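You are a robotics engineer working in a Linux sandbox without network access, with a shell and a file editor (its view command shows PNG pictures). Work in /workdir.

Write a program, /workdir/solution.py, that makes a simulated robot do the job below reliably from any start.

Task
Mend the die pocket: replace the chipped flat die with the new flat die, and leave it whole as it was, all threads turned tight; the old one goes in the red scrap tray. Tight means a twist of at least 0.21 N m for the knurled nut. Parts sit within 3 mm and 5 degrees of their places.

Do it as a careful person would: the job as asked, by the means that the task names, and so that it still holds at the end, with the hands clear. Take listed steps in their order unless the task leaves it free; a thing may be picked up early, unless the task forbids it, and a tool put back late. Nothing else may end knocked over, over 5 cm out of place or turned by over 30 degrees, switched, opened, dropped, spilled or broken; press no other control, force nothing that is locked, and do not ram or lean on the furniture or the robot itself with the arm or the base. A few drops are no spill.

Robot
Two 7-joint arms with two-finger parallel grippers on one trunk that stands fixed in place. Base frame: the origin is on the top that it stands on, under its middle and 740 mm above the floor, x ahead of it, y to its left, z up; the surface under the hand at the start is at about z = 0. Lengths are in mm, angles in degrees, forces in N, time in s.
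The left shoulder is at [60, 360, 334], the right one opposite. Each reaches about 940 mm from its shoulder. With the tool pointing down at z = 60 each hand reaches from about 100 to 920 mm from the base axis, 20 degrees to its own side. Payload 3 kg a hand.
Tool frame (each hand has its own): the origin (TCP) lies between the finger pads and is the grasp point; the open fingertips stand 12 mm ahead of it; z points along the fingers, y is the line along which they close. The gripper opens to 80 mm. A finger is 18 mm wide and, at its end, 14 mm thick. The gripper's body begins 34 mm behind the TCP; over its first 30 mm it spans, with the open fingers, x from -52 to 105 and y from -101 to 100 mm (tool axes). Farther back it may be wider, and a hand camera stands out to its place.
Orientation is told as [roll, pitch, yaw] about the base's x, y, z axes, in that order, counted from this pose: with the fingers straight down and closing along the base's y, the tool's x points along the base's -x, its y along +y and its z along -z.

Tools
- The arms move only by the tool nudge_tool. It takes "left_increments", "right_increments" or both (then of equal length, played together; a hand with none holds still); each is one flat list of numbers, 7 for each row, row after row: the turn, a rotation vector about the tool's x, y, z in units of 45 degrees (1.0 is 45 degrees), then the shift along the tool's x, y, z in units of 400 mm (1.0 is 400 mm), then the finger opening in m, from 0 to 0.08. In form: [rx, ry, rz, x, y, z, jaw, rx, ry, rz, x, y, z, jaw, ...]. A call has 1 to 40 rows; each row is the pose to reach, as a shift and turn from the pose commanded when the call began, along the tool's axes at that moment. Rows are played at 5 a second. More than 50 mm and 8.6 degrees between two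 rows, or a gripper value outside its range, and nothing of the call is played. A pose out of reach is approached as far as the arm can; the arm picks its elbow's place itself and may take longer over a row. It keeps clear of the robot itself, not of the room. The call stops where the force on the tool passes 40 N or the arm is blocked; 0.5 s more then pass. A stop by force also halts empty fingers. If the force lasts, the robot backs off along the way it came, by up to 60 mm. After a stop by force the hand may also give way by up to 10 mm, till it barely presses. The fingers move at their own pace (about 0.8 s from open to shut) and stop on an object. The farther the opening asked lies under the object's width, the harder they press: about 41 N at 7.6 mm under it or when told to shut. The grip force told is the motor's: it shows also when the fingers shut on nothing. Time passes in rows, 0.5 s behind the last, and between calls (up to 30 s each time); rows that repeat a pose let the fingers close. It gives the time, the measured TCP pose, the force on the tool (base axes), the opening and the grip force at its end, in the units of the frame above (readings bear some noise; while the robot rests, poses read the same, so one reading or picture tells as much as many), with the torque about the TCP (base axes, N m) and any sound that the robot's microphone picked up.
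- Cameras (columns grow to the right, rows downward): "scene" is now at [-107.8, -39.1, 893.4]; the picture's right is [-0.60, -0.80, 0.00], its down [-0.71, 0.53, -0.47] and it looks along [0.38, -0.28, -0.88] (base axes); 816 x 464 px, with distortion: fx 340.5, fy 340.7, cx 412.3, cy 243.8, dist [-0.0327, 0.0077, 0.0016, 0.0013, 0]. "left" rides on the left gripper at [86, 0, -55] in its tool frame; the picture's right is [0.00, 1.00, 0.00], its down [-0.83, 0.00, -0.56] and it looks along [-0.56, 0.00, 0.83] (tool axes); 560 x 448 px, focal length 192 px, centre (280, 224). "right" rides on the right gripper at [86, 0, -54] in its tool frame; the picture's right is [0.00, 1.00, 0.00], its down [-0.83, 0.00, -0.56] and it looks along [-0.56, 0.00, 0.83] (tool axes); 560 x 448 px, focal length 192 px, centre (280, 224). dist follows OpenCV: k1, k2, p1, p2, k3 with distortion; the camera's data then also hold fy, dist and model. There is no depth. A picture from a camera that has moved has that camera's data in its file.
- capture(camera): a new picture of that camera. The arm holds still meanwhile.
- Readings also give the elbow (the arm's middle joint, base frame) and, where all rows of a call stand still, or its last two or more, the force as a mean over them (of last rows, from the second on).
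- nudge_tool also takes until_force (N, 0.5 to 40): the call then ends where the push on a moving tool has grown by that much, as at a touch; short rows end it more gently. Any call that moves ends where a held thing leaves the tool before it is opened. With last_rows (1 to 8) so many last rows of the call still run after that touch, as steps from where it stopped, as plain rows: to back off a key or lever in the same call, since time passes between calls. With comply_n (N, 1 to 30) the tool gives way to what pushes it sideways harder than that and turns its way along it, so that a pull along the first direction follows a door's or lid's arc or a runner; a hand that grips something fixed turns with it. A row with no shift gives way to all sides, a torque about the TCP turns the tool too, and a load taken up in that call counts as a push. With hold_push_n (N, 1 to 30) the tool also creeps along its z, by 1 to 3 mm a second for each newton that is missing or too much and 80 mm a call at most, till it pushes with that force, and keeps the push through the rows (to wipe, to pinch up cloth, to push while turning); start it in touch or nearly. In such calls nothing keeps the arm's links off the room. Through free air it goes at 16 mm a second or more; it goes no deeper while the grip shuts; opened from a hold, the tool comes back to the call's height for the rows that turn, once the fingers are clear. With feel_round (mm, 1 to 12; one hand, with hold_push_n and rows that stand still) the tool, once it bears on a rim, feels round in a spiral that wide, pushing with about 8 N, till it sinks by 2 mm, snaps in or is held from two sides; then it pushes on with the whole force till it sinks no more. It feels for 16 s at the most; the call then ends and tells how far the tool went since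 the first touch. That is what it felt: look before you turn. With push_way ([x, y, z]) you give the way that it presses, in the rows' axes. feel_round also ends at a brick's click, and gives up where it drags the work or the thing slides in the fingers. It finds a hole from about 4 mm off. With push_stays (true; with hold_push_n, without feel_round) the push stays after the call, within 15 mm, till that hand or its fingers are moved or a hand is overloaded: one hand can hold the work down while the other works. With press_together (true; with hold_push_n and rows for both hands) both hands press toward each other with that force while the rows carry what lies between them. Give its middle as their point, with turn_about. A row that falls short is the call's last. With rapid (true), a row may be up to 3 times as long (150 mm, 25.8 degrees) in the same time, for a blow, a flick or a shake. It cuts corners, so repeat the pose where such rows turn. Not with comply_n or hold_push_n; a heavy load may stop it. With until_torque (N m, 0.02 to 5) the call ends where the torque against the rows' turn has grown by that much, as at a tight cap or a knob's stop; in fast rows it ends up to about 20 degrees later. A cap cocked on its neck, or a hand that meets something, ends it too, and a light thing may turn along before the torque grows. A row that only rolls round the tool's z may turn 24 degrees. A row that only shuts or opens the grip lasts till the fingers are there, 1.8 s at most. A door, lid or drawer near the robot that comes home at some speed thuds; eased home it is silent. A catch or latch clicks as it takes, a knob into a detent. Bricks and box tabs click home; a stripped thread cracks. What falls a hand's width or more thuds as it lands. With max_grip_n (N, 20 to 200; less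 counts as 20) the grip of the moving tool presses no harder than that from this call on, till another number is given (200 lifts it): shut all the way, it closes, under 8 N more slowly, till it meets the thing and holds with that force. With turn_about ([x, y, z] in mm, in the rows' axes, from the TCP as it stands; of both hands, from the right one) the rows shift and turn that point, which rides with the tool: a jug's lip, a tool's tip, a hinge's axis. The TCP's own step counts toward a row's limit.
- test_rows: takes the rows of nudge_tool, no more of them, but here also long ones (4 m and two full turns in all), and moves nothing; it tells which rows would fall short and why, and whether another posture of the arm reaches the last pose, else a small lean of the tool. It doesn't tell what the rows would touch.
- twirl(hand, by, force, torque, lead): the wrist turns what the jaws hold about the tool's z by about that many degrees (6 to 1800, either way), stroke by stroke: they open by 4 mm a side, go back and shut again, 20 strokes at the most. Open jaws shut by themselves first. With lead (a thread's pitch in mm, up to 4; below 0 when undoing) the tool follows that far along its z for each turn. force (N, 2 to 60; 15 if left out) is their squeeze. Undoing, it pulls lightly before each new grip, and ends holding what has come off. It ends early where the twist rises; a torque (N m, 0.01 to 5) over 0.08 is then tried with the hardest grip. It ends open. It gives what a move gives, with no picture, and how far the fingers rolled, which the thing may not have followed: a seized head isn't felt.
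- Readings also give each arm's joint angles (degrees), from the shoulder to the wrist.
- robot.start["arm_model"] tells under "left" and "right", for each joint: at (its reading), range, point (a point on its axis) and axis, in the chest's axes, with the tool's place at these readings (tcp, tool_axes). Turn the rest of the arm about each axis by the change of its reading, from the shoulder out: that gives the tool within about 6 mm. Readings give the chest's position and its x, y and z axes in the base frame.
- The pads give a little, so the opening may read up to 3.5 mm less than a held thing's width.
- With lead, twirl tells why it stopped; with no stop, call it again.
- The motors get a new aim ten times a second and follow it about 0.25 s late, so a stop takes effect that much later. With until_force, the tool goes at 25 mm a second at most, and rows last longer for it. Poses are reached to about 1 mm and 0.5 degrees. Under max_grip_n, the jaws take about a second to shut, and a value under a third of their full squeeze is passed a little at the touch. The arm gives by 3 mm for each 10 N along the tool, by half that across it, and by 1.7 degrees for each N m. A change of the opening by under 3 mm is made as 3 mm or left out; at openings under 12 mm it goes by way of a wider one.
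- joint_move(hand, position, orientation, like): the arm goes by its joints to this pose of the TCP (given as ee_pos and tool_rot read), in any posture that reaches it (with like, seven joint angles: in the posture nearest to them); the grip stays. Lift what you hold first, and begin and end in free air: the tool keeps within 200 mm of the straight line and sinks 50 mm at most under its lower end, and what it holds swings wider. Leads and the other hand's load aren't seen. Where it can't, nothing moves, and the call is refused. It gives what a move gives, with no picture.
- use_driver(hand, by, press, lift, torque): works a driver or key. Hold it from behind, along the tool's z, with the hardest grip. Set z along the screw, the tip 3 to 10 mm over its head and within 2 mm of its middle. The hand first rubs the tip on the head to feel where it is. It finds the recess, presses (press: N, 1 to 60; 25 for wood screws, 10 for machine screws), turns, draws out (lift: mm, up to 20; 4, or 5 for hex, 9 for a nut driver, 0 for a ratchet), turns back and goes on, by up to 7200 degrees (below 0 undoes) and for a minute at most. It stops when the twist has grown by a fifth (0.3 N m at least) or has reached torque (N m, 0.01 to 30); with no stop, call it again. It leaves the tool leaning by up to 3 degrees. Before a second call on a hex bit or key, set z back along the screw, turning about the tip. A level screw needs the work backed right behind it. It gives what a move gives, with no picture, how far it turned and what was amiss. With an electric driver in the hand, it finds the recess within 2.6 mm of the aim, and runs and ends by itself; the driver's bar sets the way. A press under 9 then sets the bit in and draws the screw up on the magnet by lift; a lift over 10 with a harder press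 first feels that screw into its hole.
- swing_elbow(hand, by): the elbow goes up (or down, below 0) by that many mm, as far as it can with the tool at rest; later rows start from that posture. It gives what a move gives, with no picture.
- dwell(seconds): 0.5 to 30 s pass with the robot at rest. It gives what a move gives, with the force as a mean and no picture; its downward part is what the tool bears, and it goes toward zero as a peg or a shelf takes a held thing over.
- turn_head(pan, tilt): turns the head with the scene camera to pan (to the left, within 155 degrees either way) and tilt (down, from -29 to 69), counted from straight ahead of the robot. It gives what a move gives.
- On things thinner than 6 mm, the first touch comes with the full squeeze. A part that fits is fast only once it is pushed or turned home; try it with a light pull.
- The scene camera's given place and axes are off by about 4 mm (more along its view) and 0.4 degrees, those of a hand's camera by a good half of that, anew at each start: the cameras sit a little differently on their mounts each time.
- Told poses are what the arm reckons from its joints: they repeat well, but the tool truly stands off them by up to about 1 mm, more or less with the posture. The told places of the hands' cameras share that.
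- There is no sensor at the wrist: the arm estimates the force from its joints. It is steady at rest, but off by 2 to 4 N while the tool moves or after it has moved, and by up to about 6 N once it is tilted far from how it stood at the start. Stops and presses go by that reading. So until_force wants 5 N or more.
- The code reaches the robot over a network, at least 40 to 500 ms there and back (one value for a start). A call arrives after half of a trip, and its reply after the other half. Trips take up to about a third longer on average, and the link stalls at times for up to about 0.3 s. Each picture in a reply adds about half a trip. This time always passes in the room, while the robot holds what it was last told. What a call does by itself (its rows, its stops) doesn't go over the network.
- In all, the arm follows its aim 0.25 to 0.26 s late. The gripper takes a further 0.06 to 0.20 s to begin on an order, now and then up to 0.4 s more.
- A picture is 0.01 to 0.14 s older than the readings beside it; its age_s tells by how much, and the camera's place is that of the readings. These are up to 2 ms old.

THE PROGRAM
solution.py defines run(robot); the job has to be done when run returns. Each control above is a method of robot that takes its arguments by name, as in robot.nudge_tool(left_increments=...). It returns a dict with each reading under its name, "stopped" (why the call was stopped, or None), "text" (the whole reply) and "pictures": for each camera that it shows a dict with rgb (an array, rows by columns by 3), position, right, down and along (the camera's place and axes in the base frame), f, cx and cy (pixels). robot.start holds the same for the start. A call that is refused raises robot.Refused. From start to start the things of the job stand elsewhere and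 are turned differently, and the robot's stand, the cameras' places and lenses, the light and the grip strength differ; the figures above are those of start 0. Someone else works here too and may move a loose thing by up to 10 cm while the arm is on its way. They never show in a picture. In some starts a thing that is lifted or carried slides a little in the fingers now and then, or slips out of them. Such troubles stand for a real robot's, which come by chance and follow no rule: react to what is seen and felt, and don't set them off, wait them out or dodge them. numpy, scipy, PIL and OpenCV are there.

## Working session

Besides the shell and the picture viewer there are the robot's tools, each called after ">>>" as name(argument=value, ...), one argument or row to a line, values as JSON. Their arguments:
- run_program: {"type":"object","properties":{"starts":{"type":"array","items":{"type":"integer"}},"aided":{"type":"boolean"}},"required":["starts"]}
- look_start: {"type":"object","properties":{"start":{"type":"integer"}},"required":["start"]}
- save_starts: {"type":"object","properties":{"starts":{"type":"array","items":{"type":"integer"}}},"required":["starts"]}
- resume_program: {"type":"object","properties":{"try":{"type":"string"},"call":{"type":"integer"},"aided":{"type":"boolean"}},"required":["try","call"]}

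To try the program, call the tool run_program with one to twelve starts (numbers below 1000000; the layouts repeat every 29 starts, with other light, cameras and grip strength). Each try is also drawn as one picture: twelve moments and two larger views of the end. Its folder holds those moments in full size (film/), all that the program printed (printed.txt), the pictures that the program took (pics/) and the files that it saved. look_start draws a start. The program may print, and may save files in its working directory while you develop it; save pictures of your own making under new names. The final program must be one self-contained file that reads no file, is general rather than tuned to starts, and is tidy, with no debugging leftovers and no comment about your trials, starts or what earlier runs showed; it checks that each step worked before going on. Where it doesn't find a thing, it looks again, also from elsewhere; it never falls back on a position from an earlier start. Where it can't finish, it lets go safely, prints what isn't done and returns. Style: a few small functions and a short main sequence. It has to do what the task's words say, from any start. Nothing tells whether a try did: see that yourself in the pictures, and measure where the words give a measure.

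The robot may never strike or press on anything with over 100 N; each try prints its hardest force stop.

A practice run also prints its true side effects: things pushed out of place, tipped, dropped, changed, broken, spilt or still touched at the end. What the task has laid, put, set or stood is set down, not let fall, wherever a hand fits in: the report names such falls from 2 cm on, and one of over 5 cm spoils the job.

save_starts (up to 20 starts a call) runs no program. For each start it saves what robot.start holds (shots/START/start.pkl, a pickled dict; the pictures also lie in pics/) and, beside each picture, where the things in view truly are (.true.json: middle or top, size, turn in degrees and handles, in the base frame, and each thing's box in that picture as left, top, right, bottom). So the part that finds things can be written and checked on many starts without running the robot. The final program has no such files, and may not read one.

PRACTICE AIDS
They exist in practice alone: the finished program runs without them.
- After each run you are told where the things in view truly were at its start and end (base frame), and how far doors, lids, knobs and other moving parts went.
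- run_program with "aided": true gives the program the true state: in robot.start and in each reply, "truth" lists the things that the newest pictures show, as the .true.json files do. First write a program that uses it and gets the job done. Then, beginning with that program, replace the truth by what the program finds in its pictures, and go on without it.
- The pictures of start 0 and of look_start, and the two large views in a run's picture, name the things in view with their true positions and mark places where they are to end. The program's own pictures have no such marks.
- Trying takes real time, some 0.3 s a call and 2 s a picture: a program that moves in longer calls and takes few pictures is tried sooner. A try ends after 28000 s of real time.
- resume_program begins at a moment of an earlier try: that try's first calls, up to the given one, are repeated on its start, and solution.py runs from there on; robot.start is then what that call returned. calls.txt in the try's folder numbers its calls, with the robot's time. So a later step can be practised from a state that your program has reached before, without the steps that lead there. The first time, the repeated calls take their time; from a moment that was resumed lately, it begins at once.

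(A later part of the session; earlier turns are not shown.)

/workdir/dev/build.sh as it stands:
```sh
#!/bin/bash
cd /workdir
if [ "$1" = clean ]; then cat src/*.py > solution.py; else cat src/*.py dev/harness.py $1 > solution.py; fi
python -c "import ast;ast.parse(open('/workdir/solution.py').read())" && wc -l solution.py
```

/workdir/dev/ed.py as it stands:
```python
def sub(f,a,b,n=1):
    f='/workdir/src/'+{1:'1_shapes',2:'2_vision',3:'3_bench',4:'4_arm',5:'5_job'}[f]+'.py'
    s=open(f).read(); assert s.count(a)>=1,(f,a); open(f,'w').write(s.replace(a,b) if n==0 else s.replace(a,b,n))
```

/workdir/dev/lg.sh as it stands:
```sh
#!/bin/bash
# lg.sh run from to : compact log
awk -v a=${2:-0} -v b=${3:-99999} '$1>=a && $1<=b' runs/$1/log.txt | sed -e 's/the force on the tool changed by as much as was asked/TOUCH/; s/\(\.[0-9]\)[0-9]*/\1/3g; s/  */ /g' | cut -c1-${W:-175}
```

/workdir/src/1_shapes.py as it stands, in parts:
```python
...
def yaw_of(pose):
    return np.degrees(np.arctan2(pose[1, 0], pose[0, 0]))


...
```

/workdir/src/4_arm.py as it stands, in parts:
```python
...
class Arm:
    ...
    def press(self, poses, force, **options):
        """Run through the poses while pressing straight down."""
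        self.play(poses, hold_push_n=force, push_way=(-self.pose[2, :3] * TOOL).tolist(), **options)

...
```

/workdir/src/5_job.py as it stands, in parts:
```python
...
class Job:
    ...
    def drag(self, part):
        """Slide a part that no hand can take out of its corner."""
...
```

```bash
cd /workdir; for s in 28 57 86; do echo == $s; W=250 dev/lg.sh 031_start$s 59 400 | grep -v 'test:' | awk '/DRAG/{p=1} p' | awk '/ fit /{ if ($0 !~ /q 0\.[6-9]/ && ++n>1) next; if ($0 ~ /views \[[0-9]+,/ && ++m>1) next} !/ fit /{n=0;m=0} {print}' | grep -v 'move l [0-9]* \[[-0-9.]*, [-0-9.]*, 1[278][0-9]\.' | head -48; done
```

```text
== 28
 167 139 DRAG new die
 173 154 move l 1 {'until_force': 10} [79.4, -203.4, 87.3] [0.0, -15.0, -60.3] F [-1.4, 0.7, 2.0] Mz -0.2 gap 0.0 34.0 
 174 158 move l 8 {'until_force': 6} [78.8, -203.7, 48.2] [0.1, -14.9, -59.8] F [-1.6, 0.3, 2.3] Mz -0.2 gap 0.0 33.8 stopped in row 7 (left hand): TOUCH; the commanded pose now lies on the row's line, as far along as the tool got
 175 161 move l 13 {'hold_push_n': 12, 'push_way': [0.25713279315469617, -0.0016866435833651217, 0.9]} [39.7, -182.2, 46.8] [-0.1, -4.3, -59.8] F [-1.0, 0.7, 0.8] Mz -0.0 gap 0.0 34.3 stopped in row 13 (left hand): the arm was blocked (hand on someth
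 175 161 PRINT Trying again: stopped in row 13 (left hand): the arm was blocked (hand on something outside); the commanded pose is now the measured one.
 175 161 BACK_OFF new die
 176 162 move l 2 [39.7, -182.2, 46.7] [-0.1, -4.3, -59.9] F [-1.1, 0.5, 0.2] Mz -0.1 gap 28.0 0.0 
 177 164 move l 2 [39.4, -182.3, 88.8] [-0.1, -4.3, -59.9] F [0.5, 0.0, -0.9] Mz -0.1 gap 28.0 0.1 
 178 164 fit new die views [18] q 0.42 (104.5 -222.2 17.0 | 147.5 0.0 0.0) moved [-2.5 -0.3 0. ] ERR [ 40.5 -26.2 -0. ] yaw -179.5 tilt 0 
 178 164 FIND new die [ 39.4 -182.3]
 183 171 move l 2 {'until_force': 10} [72.6, -158.2, 125.6] [0.2, 0.1, 1.3] F [2.3, 0.4, 0.9] Mz 0.1 gap 28.0 0.0 
 189 180 move l 2 {'until_force': 10} [39.1, -182.1, 124.9] [0.2, -0.4, -92.2] F [1.4, 1.8, 0.5] Mz -0.2 gap 28.0 0.0 
 195 188 move l 2 {'until_force': 10} [71.0, -159.1, 124.5] [-0.3, 0.1, -178.9] F [0.6, 0.9, 1.0] Mz 0.0 gap 28.0 0.1 
 201 193 fit new die views [19, 20, 21, 22] q 0.23 (105.3 -222.5 17.0 | 147.8 0.0 0.0) moved [-1.8 -0.5 0. ] ERR [ 41.3 -26.5 -0. ] yaw -179.2 tilt 0 
 201 193 CHOOSE_GRIP new die scrap tray
 231 193 DRAG new die
 249 229 move l 1 {'until_force': 10} [35.4, -177.9, 88.5] [-19.9, -15.5, -120.1] F [0.2, 0.5, 3.1] Mz -0.2 gap 0.0 34.2 
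 250 231 move l 8 {'until_force': 6} [35.7, -177.9, 51.9] [-20.2, -15.0, -120.0] F [0.0, 1.9, 3.5] Mz 0.0 gap 0.0 34.7 stopped in row 2 (left hand): TOUCH; the commanded pose now lies on the row's line, as far along as the tool got
 251 234 move l 18 {'hold_push_n': 12, 'push_way': [0.25881904510252063, 0.3335324481837866, 0.9]} [24.9, -143.7, 49.8] [-12.0, -9.6, -120.2] F [0.7, -1.3, 12.5] Mz -0.0 gap 0.0 33.6 left hand out of reach, approached as far as the arm can: row 10 (r
 252 236 PRINT Trying again: the hand does not get there.
 252 236 BACK_OFF new die
 253 238 move l 2 [23.4, -144.5, 52.9] [-11.8, -9.7, -120.3] F [-2.9, 1.7, 7.7] Mz -0.1 gap 27.5 0.0 
 254 239 move l 2 [24.5, -142.3, 87.6] [-12.5, -9.5, -119.7] F [0.2, 1.6, 0.1] Mz -0.2 gap 28.0 0.0 
 255 239 fit new die views [23] q 0.24 (64.5 -193.5 17.0 | -35.6 0.0 0.0) moved [0.6 2.6 0. ] ERR [ -2.5 -22.5 -0. ] yaw 0.4 tilt 0 
 255 239 FIND new die [ 24.5 -142.3]
 260 249 move l 2 {'until_force': 10} [59.1, -123.3, 125.2] [0.2, -0.1, 0.0] F [0.9, 0.9, 1.2] Mz -0.0 gap 28.0 0.0 
 266 257 move l 2 {'until_force': 10} [59.2, -123.9, 124.6] [-0.2, 0.1, -90.1] F [0.8, 1.1, 1.8] Mz -0.1 gap 28.0 0.0 
 272 265 move l 2 {'until_force': 10} [60.5, -123.8, 124.4] [-0.1, 0.2, -179.7] F [1.4, 0.6, 1.2] Mz 0.0 gap 28.0 0.0 
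 278 270 fit new die views [24, 25, 26, 27] q 0.17 (62.1 -192.3 17.0 | -35.5 0.0 0.0) moved [-1.8 3.8 0. ] ERR [ -4.9 -21.3 -0. ] yaw 0.5 tilt 0 
 278 270 CHOOSE_GRIP new die scrap tray
 280 270 APPROACH new die (60.7 -166.7 30.0 | -35.7 0.0 0.0) 36.0
 284 288 move l 3 {'until_force': 10} [60.9, -166.5, 71.6] [0.0, -0.1, -35.7] F [0.9, 1.2, 2.4] Mz -0.1 gap 36.0 0.1 
 285 288 fit new die views [28] q 0.78 (65.5 -170.3 17.0 | -36.0 0.0 0.0) moved [-0.9 0.5 0. ] ERR [-1.5 0.7 -0. ] yaw 0.0 tilt 0 
 286 289 move l 1 [60.0, -166.5, 71.8] [0.0, -0.1, -36.3] F [1.5, 0.3, 1.5] Mz -0.1 gap 36.0 0.1 
 287 292 move l 2 {'until_force': 10} [59.7, -165.6, 30.3] [0.1, 0.0, -35.8] F [0.9, 0.6, 2.1] Mz -0.1 gap 36.0 0.1 
 288 292 fit new die views [29] q 0.75 (66.4 -170.1 17.0 | -35.9 0.0 0.0) moved [0.9 0.1 0. ] ERR [-0.6 0.9 -0. ] yaw 0.1 tilt 0 
 288 292 LIFT new die 20.0
 289 293 move l 2 [59.6, -165.4, 30.0] [0.0, 0.0, -35.8] F [0.9, 1.1, 1.8] Mz -0.1 gap 19.8 44.0 
 290 296 move l 2 {'until_force': 13} [60.3, -165.2, 71.8] [0.1, 0.1, -35.7] F [-1.0, 0.8, -4.8] Mz -0.2 gap 19.8 43.9 
 291 296 fit new die views [30] q 0.70 (68.1 -170.8 55.8 | -35.9 1.1 -0.0) moved [ 1.3 -1. -2.6] ERR [ 1.1 -0.8 -3.2] yaw 0.1 tilt 0 hold (9.7 -0.0 -15.9 | -0.2 1.0 -0.1)
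 291 296 PUT new die scrap tray
 296 305 move l 2 {'until_force': 10} [295.2, 138.6, 79.0] [0.2, -0.9, 65.4] F [-0.9, -0.2, -2.4] Mz -0.1 gap 19.8 44.1 
 297 305 fit new die views [31] q 0.81 (299.5 148.1 63.2 | 65.1 -0.3 0.1) moved [ 0.2 0.5 -0.1] ERR [ 0.5 2.1 -2.8] yaw 0.1 tilt 1 hold (10.2 -0.0 -16.0 | -0.3 0.6 -0.1)
 297 305 fit scrap tray views [31] q 0.67 (301.5 131.9 13.0 | 88.8 0.0 0.0) moved [2.1 2. 0. ] ERR [ 1.5 1.9 -0. ] yaw 178.8 tilt 0 
 298 306 move l 1 [297.4, 140.8, 78.1] [0.2, -0.7, 64.0] F [-1.3, 0.0, -3.4] Mz -0.1 gap 19.8 44.3 
 299 313 move l 8 {'until_force': 6} [297.6, 140.0, 34.9] [0.2, -0.7, 64.1] F [-0.5, 0.5, -2.9] Mz -0.0 gap 19.8 43.8 stopped in row 8 (left hand): TOUCH; the commanded pose now lies on the row's line, as far along as the tool got
 300 315 move l 2 [297.6, 140.0, 34.8] [0.2, -0.7, 64.1] F [-1.3, -0.5, 1.0] Mz -0.0 gap 29.9 0.0 
 301 317 move l 2 [297.9, 139.9, 77.8] [-0.1, -0.9, 64.1] F [-0.2, 0.5, 0.4] Mz -0.1 gap 29.9 0.0 
== 57
 59 103 DRAG new die
 153 132 move l 3 {'until_force': 10} [33.7, -228.8, 87.2] [0.2, -30.0, -105.3] F [-1.8, -1.4, 1.7] Mz 0.1 gap 0.0 31.9 
 154 135 move l 8 {'until_force': 6} [33.5, -228.1, 49.2] [-0.2, -30.1, -104.7] F [0.7, -1.8, 2.6] Mz 0.0 gap 0.0 32.1 stopped in row 7 (left hand): TOUCH; the commanded pose now lies on the row's line, as far along as the tool got
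 155 139 move l 18 {'hold_push_n': 12, 'push_way': [0.5015107371594574, 0.003019942030594469, 0.8]} [118.5, -179.5, 46.7] [-0.2, -0.3, -105.2] F [-0.9, -2.6, 5.5] Mz -0.0 gap 0.0 31.5 
 155 139 BACK_OFF new die
 156 141 move l 2 [118.6, -179.3, 46.4] [-0.1, -0.3, -105.1] F [0.8, -0.9, 0.7] Mz -0.0 gap 28.0 0.0 
 157 142 move l 2 [119.2, -178.4, 86.8] [-0.1, -0.3, -105.2] F [-1.3, -0.3, 0.7] Mz -0.1 gap 28.0 0.0 
 158 142 fit new die views [13] q 0.00 (150.5 -191.7 17.0 | 160.4 0.0 0.0) moved [-1.3 -1.4 0. ] ERR [24.5 17.3 0. ] yaw -153.6 tilt 0 
 158 142 FIND new die [ 119.2 -178.4]
 175 160 fit new die views [14, 15, 16, 17] q 0.00 (153.4 -190.1 17.0 | 162.4 0.0 0.0) moved [1.6 0.3 0. ] ERR [27.4 18.9 0. ] yaw -151.6 tilt 0 
 175 160 CHOOSE_GRIP new die scrap tray
 175 160 DRAG new die
 180 170 move l 1 {'until_force': 10} [102.5, -185.7, 87.7] [-0.1, -0.1, -104.9] F [-1.1, -0.6, 2.8] Mz 0.1 gap 0.0 32.3 
 181 174 move l 8 {'until_force': 6} [102.0, -185.8, 46.5] [-0.1, -0.1, -104.9] F [-0.6, 0.5, 1.5] Mz 0.1 gap 0.0 31.8 stopped in row 8 (left hand): TOUCH; the commanded pose now lies on the row's line, as far along as the tool got
 182 177 move l 13 {'hold_push_n': 12, 'push_way': [0.0017453283658983088, 0.001745325707611866, 0.9]} [76.9, -163.9, 46.5] [0.3, -0.1, -104.9] F [0.7, -4.5, 11.1] Mz 0.0 gap 0.0 32.0 left hand out of reach, approached as far as the arm can: row 10 (
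 183 180 PRINT Trying again: the hand does not get there.
 183 180 BACK_OFF new die
 184 182 move l 2 [76.3, -161.8, 46.4] [0.2, 0.1, -105.0] F [-0.9, -0.9, 0.8] Mz 0.0 gap 28.0 0.0 
 185 183 move l 2 [76.3, -160.7, 83.3] [0.3, 0.0, -105.0] F [0.1, -1.2, -0.4] Mz -0.1 gap 28.0 0.0 
 186 183 fit new die views [18] q 0.24 (123.7 -215.0 17.0 | 132.4 0.0 -0.0) moved [-1.9 -5.1 0. ] ERR [ 25.7 -29. -0. ] yaw 179.4 tilt 0 
 186 183 FIND new die [ 76.3 -160.7]
 191 191 move l 2 {'until_force': 10} [75.9, -161.5, 125.0] [-0.2, -0.1, 1.5] F [0.5, -0.2, 2.0] Mz 0.0 gap 28.0 0.1 
 201 203 move l 2 {'until_force': 10} [76.8, -160.2, 125.0] [-0.3, -0.2, -178.1] F [0.5, 0.7, 0.9] Mz -0.0 gap 28.0 0.1 
 207 208 fit new die views [19, 20, 21, 22] q 0.38 (123.2 -213.5 17.0 | 132.9 0.0 0.0) moved [-2.3 -3.6 0. ] ERR [ 25.2 -27.5 -0. ] yaw 179.9 tilt 0 
 207 208 CHOOSE_GRIP new die scrap tray
 209 208 APPROACH new die (73.4 -159.9 30.0 | 132.9 10.0 0.0) 36.0
 212 218 move l 2 {'until_force': 10} [73.2, -159.8, 71.9] [0.0, 10.0, 132.5] F [1.0, 0.5, 1.1] Mz 0.1 gap 36.0 0.1 
 213 218 fit new die views [23] q 0.88 (97.8 -185.9 17.0 | 132.9 0.0 0.0) moved [-0.1 0.4 0. ] ERR [-0.2 0.1 0. ] yaw 179.9 tilt 0 
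 214 219 move l 1 [73.3, -159.9, 71.8] [0.0, 10.0, 133.0] F [0.3, 1.1, 1.5] Mz 0.1 gap 36.0 0.0 
 215 222 move l 2 {'until_force': 10} [73.3, -158.8, 29.8] [0.0, 10.0, 133.0] F [-0.7, -0.6, 1.3] Mz 0.2 gap 36.0 0.0 
 216 222 fit new die views [24] q 0.87 (97.8 -185.9 17.0 | 132.8 0.0 0.0) moved [-0. 0. 0.] ERR [-0.2 0.1 0. ] yaw 179.8 tilt 0 
 216 222 LIFT new die 20.0
 217 223 move l 2 [73.3, -158.8, 30.2] [0.1, 10.0, 132.9] F [-1.4, -1.0, 1.2] Mz 0.2 gap 20.0 40.9 
 218 226 move l 2 {'until_force': 13} [73.5, -158.9, 71.3] [0.3, 9.8, 133.0] F [1.6, 0.0, -6.2] Mz -0.2 gap 20.0 41.3 
 219 226 fit new die views [25] q 0.95 (97.9 -185.7 57.6 | 132.6 -1.6 0.2) moved [-0.4 -0.1 -0.8] ERR [-0.1 0.3 -0.4] yaw 179.6 tilt 0 hold (-33.4 0.4 -19.7 | -0.3 -11.4 -0.0)
 219 226 PUT new die scrap tray
 224 235 move l 2 {'until_force': 10} [299.6, 93.5, 75.6] [0.1, 11.7, -89.9] F [-0.6, 0.2, -1.7] Mz 0.2 gap 20.0 40.6 
 225 235 fit new die views [26] q 0.90 (299.9 130.2 63.6 | -89.6 1.0 0.0) moved [-0.1 0. 0.5] ERR [ 0.9 0.2 -0.4] yaw -179.6 tilt 2 hold (-33.5 0.3 -19.2 | 0.3 -10.7 -0.1)
 225 235 fit scrap tray views [26] q 0.66 (300.2 128.7 13.0 | -88.6 0.0 0.0) moved [ 0.5 -1.3 0. ] ERR [ 0.2 -1.3 -0. ] yaw 1.4 tilt 0 
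 226 236 move l 1 [300.4, 91.9, 76.7] [0.1, 10.8, -88.9] F [1.0, 0.2, -4.0] Mz 0.0 gap 20.0 41.1 
 227 240 move l 8 {'until_force': 6} [300.3, 92.5, 34.2] [0.1, 10.6, -88.4] F [-1.0, 1.3, -1.5] Mz 0.1 gap 20.0 40.9 stopped in row 6 (left hand): TOUCH; the commanded pose now lies on the row's line, as far along as the tool got
 228 241 move l 2 [300.3, 92.4, 34.2] [0.1, 10.6, -88.4] F [-1.4, -0.2, 1.6] Mz 0.1 gap 30.0 0.1 
 229 242 move l 2 [300.6, 92.2, 76.6] [0.1, 10.5, -88.4] F [0.7, 0.7, -0.2] Mz -0.0 gap 30.0 0.0 
 230 242 fit scrap tray views [27] q 0.59 (299.4 129.1 13.0 | -89.3 0.0 0.0) moved [-0.8 0.4 0. ] ERR [-0.6 -0.9 -0. ] yaw 0.7 tilt 0 
 230 242 fit new die views [27] q 0.89 (299.8 128.6 21.0 | -88.4 0.0 0.0) moved [ 0.4 -0.5 0. ] ERR [ 0.8 -0.4 0. ] yaw 179.6 tilt 0 
 230 242 PRINT done
 230 242 WITHDRAW
 230 242 BACK_OFF
== 86
 59 111 DRAG new die
 120 141 move l 3 {'until_force': 10} [32.9, -228.9, 88.3] [-19.9, -30.1, -90.1] F [-0.7, 0.1, 3.7] Mz 0.1 gap 0.0 30.1 
 121 144 move l 8 {'until_force': 6} [33.1, -229.5, 52.4] [-19.9, -30.1, -90.0] F [-0.9, 0.1, 3.6] Mz 0.1 gap 0.0 30.4 stopped in row 2 (left hand): TOUCH; the commanded pose now lies on the row's line, as far along as the tool got
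 122 148 move l 18 {'hold_push_n': 12, 'push_way': [0.5015107371594574, 0.29447985139969735, 0.8]} [122.2, -178.5, 46.4] [-0.2, 0.3, -90.3] F [1.0, -0.4, 0.9] Mz 0.0 gap 0.0 30.4 
 122 148 BACK_OFF new die
 123 150 move l 2 [121.3, -178.5, 46.5] [-0.1, 0.1, -90.2] F [0.1, -0.8, 1.3] Mz -0.0 gap 28.1 0.1 
 124 152 move l 2 [121.5, -179.6, 88.7] [-0.1, 0.2, -90.2] F [0.0, -0.4, 0.7] Mz 0.0 gap 28.1 0.0 
 125 152 fit new die views [13] q 0.16 (148.9 -191.1 17.0 | 162.7 0.0 0.0) moved [-2.9 -0.5 0. ] ERR [ 5.9 3.9 -0. ] yaw -169.3 tilt 0 
 125 152 FIND new die [ 121.5 -179.6]
 142 171 fit new die views [14, 15, 16, 17] q 0.32 (145.5 -190.6 17.0 | 159.9 0.0 0.0) moved [-6.3 0.1 0. ] ERR [ 2.5 4.4 -0. ] yaw -172.1 tilt 0 
 142 171 CHOOSE_GRIP new die scrap tray
 148 171 APPROACH new die (111.4 -178.6 30.0 | 152.5 45.0 0.0) 36.0
 151 183 move l 2 {'until_force': 10} [112.2, -179.4, 70.9] [-0.1, 45.0, 152.5] F [1.7, -2.5, 0.0] Mz 0.0 gap 35.9 0.0 
 152 183 fit new die views [18] q 0.83 (143.3 -194.9 17.0 | 152.2 0.0 0.0) moved [-0.1 0.3 0. ] ERR [ 0.3 0.1 -0. ] yaw -179.8 tilt 0 
 153 184 move l 1 [110.8, -177.7, 72.4] [-0.1, 45.0, 152.0] F [0.9, -3.1, -1.4] Mz 0.1 gap 35.9 0.1 
 154 187 move l 2 {'until_force': 10} [111.4, -178.4, 30.1] [-0.1, 45.0, 152.0] F [-0.5, -3.1, 1.0] Mz 0.1 gap 35.9 0.1 
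 155 187 fit new die views [19] q 0.68 (142.9 -195.5 17.0 | 152.1 0.0 0.0) moved [-0.4 -0.6 0. ] ERR [-0.1 -0.5 -0. ] yaw -179.9 tilt 0 
 155 187 LIFT new die 20.0
 156 189 move l 2 [111.4, -178.4, 30.4] [0.0, 45.0, 152.0] F [-0.6, -3.6, 1.2] Mz 0.0 gap 19.9 39.6 
 157 191 move l 2 {'until_force': 13} [112.1, -178.2, 71.6] [0.2, 45.1, 152.7] F [1.0, -1.3, -5.9] Mz 0.0 gap 19.9 38.9 
 158 191 fit new die views [20] q 0.85 (142.3 -194.1 52.5 | 152.6 -0.7 0.2) moved [-1.6 0.7 -6.1] ERR [-1.7 0.9 -5.5] yaw 179.6 tilt 0 hold (-10.6 0.1 -37.7 | 0.1 -45.8 -0.0)
 158 191 PUT new die scrap tray
 163 200 move l 2 {'until_force': 10} [300.2, 95.8, 81.9] [-0.1, 46.0, -90.2] F [1.8, -2.4, -3.8] Mz 0.3 gap 19.9 39.3 
 164 200 fit new die views [21] q 0.89 (300.4 129.0 59.9 | -90.1 -0.7 -0.0) moved [ 0. -1.2 -3.5] ERR [ 0.4 -2. -6.1] yaw 179.9 tilt 3 hold (-7.2 0.1 -39.2 | 0.1 -46.7 -0.0)
 164 200 fit scrap tray views [21] q 0.95 (298.7 128.1 13.0 | -89.6 0.0 0.0) moved [-1.4 -1.4 0. ] ERR [-1.3 -1.9 0. ] yaw 0.4 tilt 0 
 165 202 move l 1 [298.9, 94.1, 84.7] [-0.1, 46.9, -89.7] F [2.2, -0.4, -4.7] Mz 0.3 gap 19.9 38.7 
 166 206 move l 8 {'until_force': 6} [298.6, 94.8, 39.6] [-0.1, 46.7, -89.7] F [0.2, -1.7, -4.1] Mz 0.1 gap 19.9 39.1 
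 167 207 move l 2 [298.7, 94.9, 39.6] [-0.1, 46.7, -89.7] F [1.4, -1.5, -0.9] Mz 0.1 gap 30.0 0.1 
 168 208 move l 2 [298.9, 94.6, 82.0] [-0.1, 46.5, -89.7] F [1.0, -1.0, -1.4] Mz 0.1 gap 30.0 0.1 
 169 208 fit scrap tray views [22] q 0.88 (298.5 128.4 13.0 | -89.6 0.0 0.0) moved [-0.2 0.2 0. ] ERR [-1.5 -2.6 0. ] yaw 0.4 tilt 0 
 169 208 fit new die views [22] q 0.89 (298.2 128.8 21.0 | -89.7 0.0 0.0) moved [-0.3 0.4 0. ] ERR [ 0.2 -1.2 0. ] yaw -179.7 tilt 0 
 169 208 PRINT done
 169 208 WITHDRAW
 169 208 BACK_OFF
 170 210 move l 2 [298.9, 94.6, 81.6] [-0.1, 46.7, -89.7] F [0.7, -1.0, -1.7] Mz 0.1 gap 37.8 0.1 
 173 214 move l 7 [298.7, 95.6, 400.2] [-0.1, 46.4, -89.7] F [2.2, -1.3, -0.8] Mz 0.3 gap 37.8 0.1 
 174 220 move l 25 [308.3, 735.0, 402.3] [0.2, 11.1, 46.5] F [0.4, -0.3, 1.4] Mz 0.0 gap 37.8 0.0 
 175 222 move l 8 [60.4, 840.1, 399.9] [-0.3, 0.0, 90.0] F [0.8, -1.8, -0.1] Mz 0.0 gap 37.8 0.1 
```

```bash
cd /workdir; W=330 dev/lg.sh 031_start28 130 146 | grep -v 'test:' | head -20;  W=330 dev/lg.sh 031_start28 175 175; grep -n "^ *175\b" runs/031_start28/calls.txt | cut -c1-300; head -3 runs/031_start28/calls.txt | cut -c1-200
```

```text
 140 107 move l 23 [103.1, -196.0, 124.0] [-0.1, -29.6, -97.7] F [2.3, 0.7, 1.3] Mz -0.2 gap 0.0 33.3 
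 141 111 move l 3 {'until_force': 10} [33.5, -228.5, 88.1] [0.2, -29.9, -105.1] F [0.5, 1.2, 1.2] Mz -0.2 gap 0.0 33.2 
 142 114 move l 8 {'until_force': 6} [32.0, -229.5, 49.1] [-0.2, -30.4, -104.9] F [-1.0, 1.2, 2.3] Mz -0.0 gap 0.0 33.2 stopped in row 4 (left hand): TOUCH; the commanded pose now lies on the row's line, as far along as the tool got
 143 117 move l 18 {'hold_push_n': 12, 'push_way': [0.5060337641211637, 0.0030107345600681457, 0.8]} [83.6, -202.4, 47.7] [-0.1, -12.6, -105.1] F [-0.3, 1.1, 0.1] Mz -0.0 gap 0.0 0.1 stopped in row 14 (left hand): the force on the tool passed its limit at 40 N (the readings are from after the stop); the commanded pose is now the
 143 117 PRINT Trying again: stopped in row 14 (left hand): the force on the tool passed its limit at 40 N (the readings are from after the stop); the commanded pose is now the measured one.
 143 117 BACK_OFF new die
 144 119 move l 2 [83.6, -202.4, 47.6] [0.0, -12.7, -105.1] F [-0.5, 1.3, -0.3] Mz -0.0 gap 28.0 0.1 
 145 120 move l 2 [83.1, -202.0, 89.8] [0.0, -12.7, -105.2] F [-0.3, 1.2, -0.6] Mz -0.0 gap 28.0 0.1 
 146 120 fit new die views [13] q 0.19 (64.4 -236.6 17.0 | -22.9 0.0 -0.0) moved [-0.2 4. 0. ] ERR [-43.6 -15.6 -0. ] yaw 10.1 tilt 0 
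 146 120 FIND new die [ 83.1 -202. ]
 175 161 move l 13 {'hold_push_n': 12, 'push_way': [0.25713279315469617, -0.0016866435833651217, 0.9]} [39.7, -182.2, 46.8] [-0.1, -4.3, -59.8] F [-1.0, 0.7, 0.8] Mz -0.0 gap 0.0 34.3 stopped in row 13 (left hand): the arm was blocked (hand on something outside); the commanded pose is now the measured one
 175 161 PRINT Trying again: stopped in row 13 (left hand): the arm was blocked (hand on something outside); the commanded pose is now the measured one.
 175 161 BACK_OFF new die
175:175 160.9 s nudge_tool
1 0.2 s test_rows
2 1.5 s nudge_tool
3 8.0 s nudge_tool
```

```bash
cd /workdir; python - <<'EOF'
import sys; sys.path.insert(0,'dev')
from ed import sub
sub(5,'yaw_of(touch)), 8, 4)]','yaw_of(touch)), 5, 4)]')
sub(5,'*drag[::2], drag[-1])','*drag[::4], drag[-1])')
sub(5,'arm.press(drag[:1] * 4 + drag, 12)','arm.press(drag[:1] * 4 + drag, 10)')
EOF
dev/build.sh
```

```text
1260 solution.py
```

>>> run_program(
  starts=[58,61,62,63,67,69,75,77,79,80,82,115],
  aided=true,
)

```text
start 58: the program ran to its end; ended at 867 s after 561 calls; force stops 0; side effects: none; picture: runs/032_start58/film.png
truly, at the start (base frame, mm): die pocket middle [224.0, -115.0, 37.0], turned -142.0 degrees; flat die middle [226.0, -327.0, 17.0], turned -12.0 degrees; die clamp middle [260.0, -108.0, 56.0], turned -142.0 degrees; die clamp middle [208.0, -149.0, 56.0], turned -142.0 degrees; knurled nut middle [259.0, -107.0, 70.0], turned -142.0 degrees; knurled nut middle [208.0, -148.0, 70.0], turned -142.0 degrees; chipped flat die middle [220.0, -110.0, 33.0], turned -142.0 degrees; red scrap tray top [400.0, 80.0, 4.0], turned -90.0 degrees; leaflet middle [642.0, -68.0, 133.0], turned -95.0 degrees; job card middle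 [660.0, 270.0, 0.0], turned -103.0 degrees; scrap tray middle [400.0, 80.0, 15.0], turned -90.0 degrees
truly, at the end (base frame, mm): die pocket middle [224.0, -115.0, 37.0], turned -143.0 degrees; flat die middle [221.0, -109.0, 33.0], turned -142.0 degrees; die clamp middle [261.0, -108.0, 56.0], turned -143.0 degrees; die clamp middle [209.0, -148.0, 56.0], turned -142.0 degrees; knurled nut middle [260.0, -107.0, 70.0], turned 79.0 degrees; knurled nut middle [208.0, -147.0, 70.0], turned 64.0 degrees; chipped flat die middle [402.0, 81.0, 21.0], turned -91.0 degrees; red scrap tray top [400.0, 80.0, 4.0], turned -90.0 degrees
[320] Trying again: the new die slipped out of the fingers.
[556] The die pocket is mended.
calls 561 views 82 tests 134 clock 867 wall 613 cpu 53

start 61: the program ran to its end; ended at 897 s after 734 calls; force stops 1, the hardest at 40 N; side effects: none; picture: runs/032_start61/film.png
truly, at the start (base frame, mm): die pocket middle [356.0, -151.0, 37.0], turned -38.0 degrees; flat die middle [150.0, -94.0, 17.0], turned 87.0 degrees; die clamp middle [340.0, -117.0, 56.0], turned -38.0 degrees; die clamp middle [392.0, -158.0, 56.0], turned -38.0 degrees; knurled nut middle [340.0, -118.0, 70.0], turned -38.0 degrees; knurled nut middle [392.0, -159.0, 70.0], turned -38.0 degrees; chipped flat die middle [352.0, -156.0, 33.0], turned -38.0 degrees; red scrap tray top [350.0, 130.0, 4.0], turned -90.0 degrees; leaflet middle [561.0, -67.0, 133.0], turned -91.0 degrees; scrap tray middle [350.0, 130.0, 15.0], turned -90.0 degrees; job card middle [610.0, 320.0, 0.0], turned -103.0 degrees
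truly, at the end (base frame, mm): die pocket middle [356.0, -151.0, 37.0], turned -38.0 degrees; flat die middle [442.0, 306.0, 17.0], turned -150.0 degrees; die clamp middle [308.0, 299.0, 6.0], turned -60.0 degrees; die clamp middle [223.0, 210.0, 6.0], turned 90.0 degrees; knurled nut middle [220.0, 29.0, 8.0], turned -136.0 degrees; knurled nut middle [190.0, 120.0, 8.0], turned -139.0 degrees; chipped flat die middle [350.0, 130.0, 21.0], turned -90.0 degrees; red scrap tray top [350.0, 130.0, 4.0], turned -90.0 degrees
[264] Trying again: stopped in row 1 (right hand): the force on the tool passed its limit at 40 N (the readings are from after the stop); the commanded pose is now the measured one.
[280] Trying again: the chipped die slipped out of the fingers.
[323] Trying again: the new die slipped out of the fingers.
[479] Trying again: the new die slipped out of the fingers.
solution.py:874: UserWarning: Gimbal lock detected. Setting third angle to zero since it is not possible to uniquely determine all angles.
  strains, width = arm.strain(poses), 2 * (part.half[0] if part.round else part.half @ abs(hold[1, :3]))
solution.py:889: UserWarning: Gimbal lock detected. Setting third angle to zero since it is not possible to uniquely determine all angles.
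  if k not in refused and (releases := self.releases(stage, part, grip.pose)):
[614] Trying again: the new die is not between the fingers.
[626] Trying again: the new die is not between the fingers.
[638] Trying again: the new die is not between the fingers.
[650] Trying again: the new die is not between the fingers.
[662] Trying again: the new die is not between the fingers.
[674] Trying again: the new die is not between the fingers.
[686] Trying again: the new die is not between the fingers.
[698] Trying again: the new die is not between the fingers.
[728] Stopped: it failed again and again. Not done: put the new die in its place; put the clamp in its place; put the clamp in its place; screw a nut on tight; screw a nut on tight; check the whole pocket.
calls 734 views 133 tests 211 clock 897 wall 605 cpu 56

start 62: the program ran to its end; ended at 1382 s after 747 calls; force stops 0; side effects: none; picture: runs/032_start62/film.png
truly, at the start (base frame, mm): die pocket middle [167.0, -51.0, 37.0], turned -137.0 degrees; flat die middle [159.0, -226.0, 17.0], turned -85.0 degrees; die clamp middle [202.0, -40.0, 56.0], turned -137.0 degrees; die clamp middle [154.0, -86.0, 56.0], turned -137.0 degrees; knurled nut middle [202.0, -40.0, 70.0], turned -137.0 degrees; knurled nut middle [154.0, -85.0, 70.0], turned -137.0 degrees; chipped flat die middle [162.0, -46.0, 33.0], turned -137.0 degrees; red scrap tray top [350.0, 180.0, 4.0], turned -90.0 degrees; leaflet middle [533.0, -59.0, 133.0], turned -86.0 degrees; job card middle [610.0, 370.0, 0.0], turned -103.0 degrees; scrap tray middle [350.0, 180.0, 15.0], turned -90.0 degrees; leaflet middle [891.0, -70.0, 133.0], turned 90.0 degrees
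truly, at the end (base frame, mm): die pocket middle [166.0, -43.0, 37.0], turned -138.0 degrees; flat die middle [162.0, -39.0, 33.0], turned -138.0 degrees; die clamp middle [202.0, -34.0, 56.0], turned -138.0 degrees; die clamp middle [153.0, -77.0, 56.0], turned -138.0 degrees; knurled nut middle [342.0, -150.0, 8.0], turned 101.0 degrees; knurled nut middle [281.0, -240.0, 8.0], turned 114.0 degrees; chipped flat die middle [351.0, 180.0, 21.0], turned -90.0 degrees; red scrap tray top [350.0, 180.0, 4.0], turned -90.0 degrees
[203] Trying again: the clamp slipped out of the fingers.
[333] Trying again: the new die does not come free.
[473] Trying again: the clamp does not go down into its place.
[487] Trying again: the clamp does not go down into its place.
[501] Trying again: the clamp does not go down into its place.
[515] Trying again: the clamp does not go down into its place.
[529] Trying again: the clamp does not go down into its place.
[543] Trying again: the clamp does not go down into its place.
[557] Trying again: the clamp does not go down into its place.
[571] Trying again: the clamp does not go down into its place.
[585] Trying again: the clamp does not go down into its place.
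[599] Trying again: the clamp does not go down into its place.
[613] Trying again: the clamp does not go down into its place.
[627] Trying again: the clamp does not go down into its place.
[641] Trying again: the clamp does not go down into its place.
[655] Trying again: the clamp does not go down into its place.
[669] Trying again: the clamp does not go down into its place.
[683] Trying again: the clamp does not go down into its place.
[697] Trying again: the clamp does not go down into its place.
[711] Trying again: the clamp does not go down into its place.
[725] Trying again: the clamp does not go down into its place.
[739] Trying again: the clamp does not go down into its place.
[739] Stopped: it failed again and again. Not done: put the clamp in its place; screw a nut on tight; screw a nut on tight; check the whole pocket.
calls 747 views 158 tests 166 clock 1381 wall 877 cpu 65

start 63: the program ran to its end; ended at 1565 s after 843 calls; force stops 0; side effects: none; picture: runs/032_start63/film.png
truly, at the start (base frame, mm): die pocket middle [330.0, -93.0, 37.0], turned 132.0 degrees; flat die middle [264.0, 75.0, 17.0], turned 102.0 degrees; die clamp middle [340.0, -129.0, 56.0], turned 132.0 degrees; die clamp middle [296.0, -80.0, 56.0], turned 132.0 degrees; knurled nut middle [340.0, -128.0, 70.0], turned 132.0 degrees; knurled nut middle [296.0, -79.0, 70.0], turned 132.0 degrees; chipped flat die middle [335.0, -89.0, 33.0], turned 132.0 degrees; red scrap tray top [114.0, -132.0, 4.0], turned -75.0 degrees
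truly, at the end (base frame, mm): die pocket middle [322.0, -101.0, 37.0], turned 134.0 degrees; flat die middle [327.0, -97.0, 33.0], turned 134.0 degrees; die clamp middle [332.0, -136.0, 56.0], turned 135.0 degrees; die clamp middle [287.0, -89.0, 56.0], turned 135.0 degrees; knurled nut middle [333.0, -136.0, 70.0], turned -48.0 degrees; knurled nut middle [288.0, -88.0, 70.0], turned 1.0 degrees; chipped flat die middle [110.0, -114.0, 21.0], turned 78.0 degrees; red scrap tray top [114.0, -132.0, 4.0], turned -75.0 degrees
[161] Trying again: the nut slipped out of the fingers.
[839] The die pocket is mended.
calls 843 views 153 tests 176 clock 1565 wall 872 cpu 59

start 67: the program ran to its end; ended at 1225 s after 794 calls; force stops 0; side effects: none; picture: runs/032_start67/film.png
truly, at the start (base frame, mm): die pocket middle [97.0, -150.0, 37.0], turned -72.0 degrees; flat die middle [409.0, -42.0, 17.0], turned -10.0 degrees; die clamp middle [103.0, -114.0, 56.0], turned -72.0 degrees; die clamp middle [123.0, -177.0, 56.0], turned -72.0 degrees; knurled nut middle [102.0, -114.0, 70.0], turned -72.0 degrees; knurled nut middle [122.0, -177.0, 70.0], turned -72.0 degrees; chipped flat die middle [91.0, -152.0, 33.0], turned -72.0 degrees; red scrap tray top [400.0, 180.0, 4.0], turned -90.0 degrees; leaflet middle [622.0, -110.0, 133.0], turned -94.0 degrees; leaflet middle [941.0, -70.0, 133.0], turned 90.0 degrees; scrap tray middle [400.0, 180.0, 15.0], turned -90.0 degrees
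truly, at the end (base frame, mm): die pocket middle [98.0, -150.0, 37.0], turned -73.0 degrees; flat die middle [92.0, -152.0, 33.0], turned -73.0 degrees; die clamp middle [460.0, 1.0, 13.0], turned -176.0 degrees; die clamp middle [309.0, -180.0, 6.0], turned -90.0 degrees; knurled nut middle [279.0, -59.0, 8.0], turned -166.0 degrees; knurled nut middle [190.0, 30.0, 8.0], turned 122.0 degrees; chipped flat die middle [402.0, 181.0, 21.0], turned -90.0 degrees; red scrap tray top [400.0, 180.0, 4.0], turned -90.0 degrees
[244] Trying again: the clamp slipped out of the fingers.
[469] Trying again: the clamp slipped out of the fingers.
[738] Trying again: the clamp slipped out of the fingers.
[788] Stopped: it failed again and again. Not done: put the clamp in its place; put the clamp in its place; screw a nut on tight; screw a nut on tight; check the whole pocket.
calls 794 views 144 tests 177 clock 1225 wall 822 cpu 63

start 69: the program ran to its end; ended at 951 s after 538 calls; force stops 0; side effects: none; picture: runs/032_start69/film.png
truly, at the start (base frame, mm): die pocket middle [302.0, -134.0, 37.0], turned -75.0 degrees; flat die middle [146.0, -248.0, 17.0], turned -171.0 degrees; die clamp middle [310.0, -97.0, 56.0], turned -75.0 degrees; die clamp middle [326.0, -161.0, 56.0], turned -75.0 degrees; knurled nut middle [309.0, -98.0, 70.0], turned -75.0 degrees; knurled nut middle [326.0, -161.0, 70.0], turned -75.0 degrees; chipped flat die middle [296.0, -135.0, 33.0], turned -75.0 degrees; red scrap tray top [400.0, 180.0, 4.0], turned -90.0 degrees; leaflet middle [600.0, -98.0, 133.0], turned -92.0 degrees; scrap tray middle [400.0, 180.0, 15.0], turned -90.0 degrees; job card middle [920.0, -510.0, 0.0], turned 77.0 degrees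; leaflet middle [941.0, -70.0, 133.0], turned 90.0 degrees; job card middle [660.0, 370.0, 0.0], turned -103.0 degrees
truly, at the end (base frame, mm): die pocket middle [303.0, -132.0, 37.0], turned -76.0 degrees; flat die middle [297.0, -134.0, 33.0], turned -76.0 degrees; die clamp middle [312.0, -96.0, 56.0], turned -76.0 degrees; die clamp middle [328.0, -160.0, 56.0], turned -76.0 degrees; knurled nut middle [311.0, -96.0, 70.0], turned 126.0 degrees; knurled nut middle [326.0, -160.0, 70.0], turned 143.0 degrees; chipped flat die middle [403.0, 180.0, 21.0], turned -90.0 degrees; red scrap tray top [400.0, 180.0, 4.0], turned -90.0 degrees
[533] The die pocket is mended.
calls 538 views 79 tests 136 clock 951 wall 583 cpu 34

start 75: the program ran to its end; ended at 951 s after 527 calls; force stops 0; side effects: none; picture: runs/032_start75/film.png
truly, at the start (base frame, mm): die pocket middle [466.0, -286.0, 37.0], turned -82.0 degrees; flat die middle [237.0, -194.0, 17.0], turned 2.0 degrees; die clamp middle [478.0, -251.0, 56.0], turned -82.0 degrees; die clamp middle [487.0, -316.0, 56.0], turned -82.0 degrees; knurled nut middle [477.0, -251.0, 70.0], turned -82.0 degrees; knurled nut middle [486.0, -316.0, 70.0], turned -82.0 degrees; chipped flat die middle [460.0, -287.0, 33.0], turned -82.0 degrees; red scrap tray top [278.0, -46.0, 4.0], turned -138.0 degrees; leaflet middle [647.0, -124.0, 133.0], turned -91.0 degrees; scrap tray middle [278.0, -46.0, 15.0], turned -138.0 degrees
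truly, at the end (base frame, mm): die pocket middle [462.0, -286.0, 37.0], turned -81.0 degrees; flat die middle [455.0, -287.0, 33.0], turned -81.0 degrees; die clamp middle [473.0, -251.0, 56.0], turned -81.0 degrees; die clamp middle [484.0, -316.0, 56.0], turned -81.0 degrees; knurled nut middle [472.0, -251.0, 70.0], turned 94.0 degrees; knurled nut middle [483.0, -316.0, 70.0], turned 92.0 degrees; chipped flat die middle [278.0, -45.0, 21.0], turned -138.0 degrees; red scrap tray top [278.0, -46.0, 4.0], turned -138.0 degrees
[523] The die pocket is mended.
calls 527 views 80 tests 92 clock 951 wall 580 cpu 27

start 77: the program ran to its end; ended at 854 s after 504 calls; force stops 1, the hardest at 40 N; side effects: none; picture: runs/032_start77/film.png
truly, at the start (base frame, mm): die pocket middle [438.0, -118.0, 37.0], turned -147.0 degrees; flat die middle [287.0, -205.0, 17.0], turned -156.0 degrees; die clamp middle [475.0, -114.0, 56.0], turned -147.0 degrees; die clamp middle [420.0, -150.0, 56.0], turned -147.0 degrees; knurled nut middle [475.0, -113.0, 70.0], turned -147.0 degrees; knurled nut middle [419.0, -149.0, 70.0], turned -147.0 degrees; chipped flat die middle [435.0, -113.0, 33.0], turned -147.0 degrees; red scrap tray top [400.0, 130.0, 4.0], turned -90.0 degrees; leaflet middle [644.0, -44.0, 133.0], turned -89.0 degrees; scrap tray middle [400.0, 130.0, 15.0], turned -90.0 degrees; job card middle [660.0, 320.0, 0.0], turned -103.0 degrees
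truly, at the end (base frame, mm): die pocket middle [434.0, -120.0, 37.0], turned -148.0 degrees; flat die middle [431.0, -114.0, 33.0], turned -148.0 degrees; die clamp middle [471.0, -117.0, 56.0], turned -149.0 degrees; die clamp middle [415.0, -151.0, 56.0], turned -149.0 degrees; knurled nut middle [471.0, -116.0, 70.0], turned 138.0 degrees; knurled nut middle [414.0, -151.0, 70.0], turned 60.0 degrees; chipped flat die middle [400.0, 130.0, 21.0], turned -90.0 degrees; red scrap tray top [400.0, 130.0, 4.0], turned -90.0 degrees
[224] Trying again: stopped in row 1 (right hand): the force on the tool passed its limit at 40 N (the readings are from after the stop); the commanded pose is now the measured one.
[315] Trying again: the hand does not get there.
[500] The die pocket is mended.
calls 504 views 76 tests 95 clock 854 wall 538 cpu 32

start 79: the program ran to its end; ended at 961 s after 622 calls; force stops 0; side effects: none; picture: runs/032_start79/film.png
truly, at the start (base frame, mm): die pocket middle [200.0, -127.0, 37.0], turned -112.0 degrees; flat die middle [336.0, -127.0, 17.0], turned -25.0 degrees; die clamp middle [228.0, -102.0, 56.0], turned -112.0 degrees; die clamp middle [204.0, -164.0, 56.0], turned -112.0 degrees; knurled nut middle [228.0, -102.0, 70.0], turned -112.0 degrees; knurled nut middle [203.0, -163.0, 70.0], turned -112.0 degrees; chipped flat die middle [195.0, -124.0, 33.0], turned -112.0 degrees; red scrap tray top [400.0, 180.0, 4.0], turned -90.0 degrees; leaflet middle [609.0, -99.0, 133.0], turned -103.0 degrees; job card middle [660.0, 370.0, 0.0], turned -103.0 degrees; leaflet middle [941.0, -70.0, 133.0], turned 90.0 degrees; scrap tray middle [400.0, 180.0, 15.0], turned -90.0 degrees
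truly, at the end (base frame, mm): die pocket middle [200.0, -126.0, 37.0], turned -114.0 degrees; flat die middle [194.0, -123.0, 33.0], turned -114.0 degrees; die clamp middle [228.0, -103.0, 56.0], turned -113.0 degrees; die clamp middle [202.0, -163.0, 56.0], turned -113.0 degrees; knurled nut middle [228.0, -103.0, 70.0], turned 109.0 degrees; knurled nut middle [201.0, -163.0, 70.0], turned 133.0 degrees; chipped flat die middle [402.0, 180.0, 21.0], turned -90.0 degrees; red scrap tray top [400.0, 180.0, 4.0], turned -90.0 degrees
[617] The die pocket is mended.
calls 622 views 85 tests 198 clock 961 wall 627 cpu 48

start 80: the program ran to its end; ended at 1122 s after 605 calls; force stops 0; side effects: none; picture: runs/032_start80/film.png
truly, at the start (base frame, mm): die pocket middle [215.0, -186.0, 37.0], turned -95.0 degrees; flat die middle [324.0, -475.0, 17.0], turned -77.0 degrees; die clamp middle [234.0, -154.0, 56.0], turned -95.0 degrees; die clamp middle [229.0, -220.0, 56.0], turned -95.0 degrees; knurled nut middle [233.0, -154.0, 70.0], turned -95.0 degrees; knurled nut middle [228.0, -220.0, 70.0], turned -95.0 degrees; chipped flat die middle [209.0, -185.0, 33.0], turned -95.0 degrees; red scrap tray top [400.0, 80.0, 4.0], turned -90.0 degrees; leaflet middle [571.0, -137.0, 133.0], turned -91.0 degrees; scrap tray middle [400.0, 80.0, 15.0], turned -90.0 degrees
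truly, at the end (base frame, mm): die pocket middle [215.0, -186.0, 37.0], turned -95.0 degrees; flat die middle [491.0, 240.0, 45.0], turned 180.0 degrees; die clamp middle [373.0, -270.0, 6.0], turned -90.0 degrees; die clamp middle [400.0, 301.0, 6.0], turned -30.0 degrees; knurled nut middle [251.0, 30.0, 8.0], turned 143.0 degrees; knurled nut middle [370.0, -90.0, 8.0], turned 177.0 degrees; chipped flat die middle [401.0, 80.0, 21.0], turned -91.0 degrees; red scrap tray top [400.0, 80.0, 4.0], turned -90.0 degrees
[304] Trying again: stopped in row 2 (left hand): the arm was blocked (forearm on something outside); the commanded pose is now the measured one.
[316] Trying again: stopped in row 2 (left hand): the arm was blocked; the commanded pose is now the measured one.
[367] Trying again: the new die slipped out of the fingers.
solution.py:874: UserWarning: Gimbal lock detected. Setting third angle to zero since it is not possible to uniquely determine all angles.
  strains, width = arm.strain(poses), 2 * (part.half[0] if part.round else part.half @ abs(hold[1, :3]))
solution.py:889: UserWarning: Gimbal lock detected. Setting third angle to zero since it is not possible to uniquely determine all angles.
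  if k not in refused and (releases := self.releases(stage, part, grip.pose)):
[463] Trying again: the hand does not get there.
[600] Stopped: the new die is nowhere to be seen. Not done: put the new die in its place; put the clamp in its place; put the clamp in its place; screw a nut on tight; screw a nut on tight; check the whole pocket.
calls 605 views 112 tests 184 clock 1122 wall 868 cpu 266

start 82: the program ran to its end; ended at 844 s after 526 calls; force stops 0; side effects: none; picture: runs/032_start82/film.png
truly, at the start (base frame, mm): die pocket middle [89.0, -133.0, 37.0], turned -95.0 degrees; flat die middle [333.0, -121.0, 17.0], turned -157.0 degrees; die clamp middle [109.0, -102.0, 56.0], turned -95.0 degrees; die clamp middle [102.0, -168.0, 56.0], turned -95.0 degrees; knurled nut middle [108.0, -102.0, 70.0], turned -95.0 degrees; knurled nut middle [101.0, -168.0, 70.0], turned -95.0 degrees; chipped flat die middle [83.0, -133.0, 33.0], turned -95.0 degrees; red scrap tray top [350.0, 130.0, 4.0], turned -90.0 degrees; leaflet middle [548.0, -12.0, 133.0], turned -96.0 degrees; scrap tray middle [350.0, 130.0, 15.0], turned -90.0 degrees; leaflet middle [891.0, -120.0, 133.0], turned 90.0 degrees
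truly, at the end (base frame, mm): die pocket middle [89.0, -131.0, 37.0], turned -97.0 degrees; flat die middle [82.0, -131.0, 33.0], turned -96.0 degrees; die clamp middle [109.0, -100.0, 56.0], turned -98.0 degrees; die clamp middle [102.0, -166.0, 56.0], turned -96.0 degrees; knurled nut middle [109.0, -101.0, 70.0], turned 15.0 degrees; knurled nut middle [101.0, -166.0, 70.0], turned 80.0 degrees; chipped flat die middle [352.0, 131.0, 21.0], turned -91.0 degrees; red scrap tray top [350.0, 130.0, 4.0], turned -90.0 degrees
[423] Trying again: the hand does not get there.
[518] The die pocket is mended.
calls 526 views 74 tests 104 clock 844 wall 532 cpu 29

start 115: the program ran to its end; ended at 1043 s after 610 calls; force stops 0; side effects: none; picture: runs/032_start115/film.png
truly, at the start (base frame, mm): die pocket middle [181.0, -90.0, 37.0], turned -121.0 degrees; flat die middle [65.0, -240.0, 17.0], turned -20.0 degrees; die clamp middle [212.0, -70.0, 56.0], turned -121.0 degrees; die clamp middle [178.0, -127.0, 56.0], turned -121.0 degrees; knurled nut middle [211.0, -70.0, 70.0], turned -121.0 degrees; knurled nut middle [178.0, -127.0, 70.0], turned -121.0 degrees; chipped flat die middle [175.0, -87.0, 33.0], turned -121.0 degrees; red scrap tray top [300.0, 130.0, 4.0], turned -90.0 degrees; leaflet middle [543.0, -13.0, 133.0], turned -95.0 degrees; leaflet middle [841.0, -120.0, 133.0], turned 90.0 degrees; job card middle [820.0, -560.0, 0.0], turned 77.0 degrees; scrap tray middle [300.0, 130.0, 15.0], turned -90.0 degrees; job card middle [560.0, 320.0, 0.0], turned -103.0 degrees
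truly, at the end (base frame, mm): die pocket middle [181.0, -88.0, 37.0], turned -123.0 degrees; flat die middle [176.0, -85.0, 33.0], turned -123.0 degrees; die clamp middle [213.0, -69.0, 56.0], turned -123.0 degrees; die clamp middle [178.0, -126.0, 56.0], turned -123.0 degrees; knurled nut middle [213.0, -69.0, 70.0], turned 87.0 degrees; knurled nut middle [177.0, -125.0, 70.0], turned 98.0 degrees; chipped flat die middle [302.0, 130.0, 21.0], turned -91.0 degrees; red scrap tray top [300.0, 130.0, 4.0], turned -90.0 degrees
[262] Trying again: stopped in row 3 (left hand): the arm was blocked (arm near the robot's body); the commanded pose is now the measured one.
[604] The die pocket is mended.
calls 610 views 85 tests 167 clock 1043 wall 681 cpu 58
```

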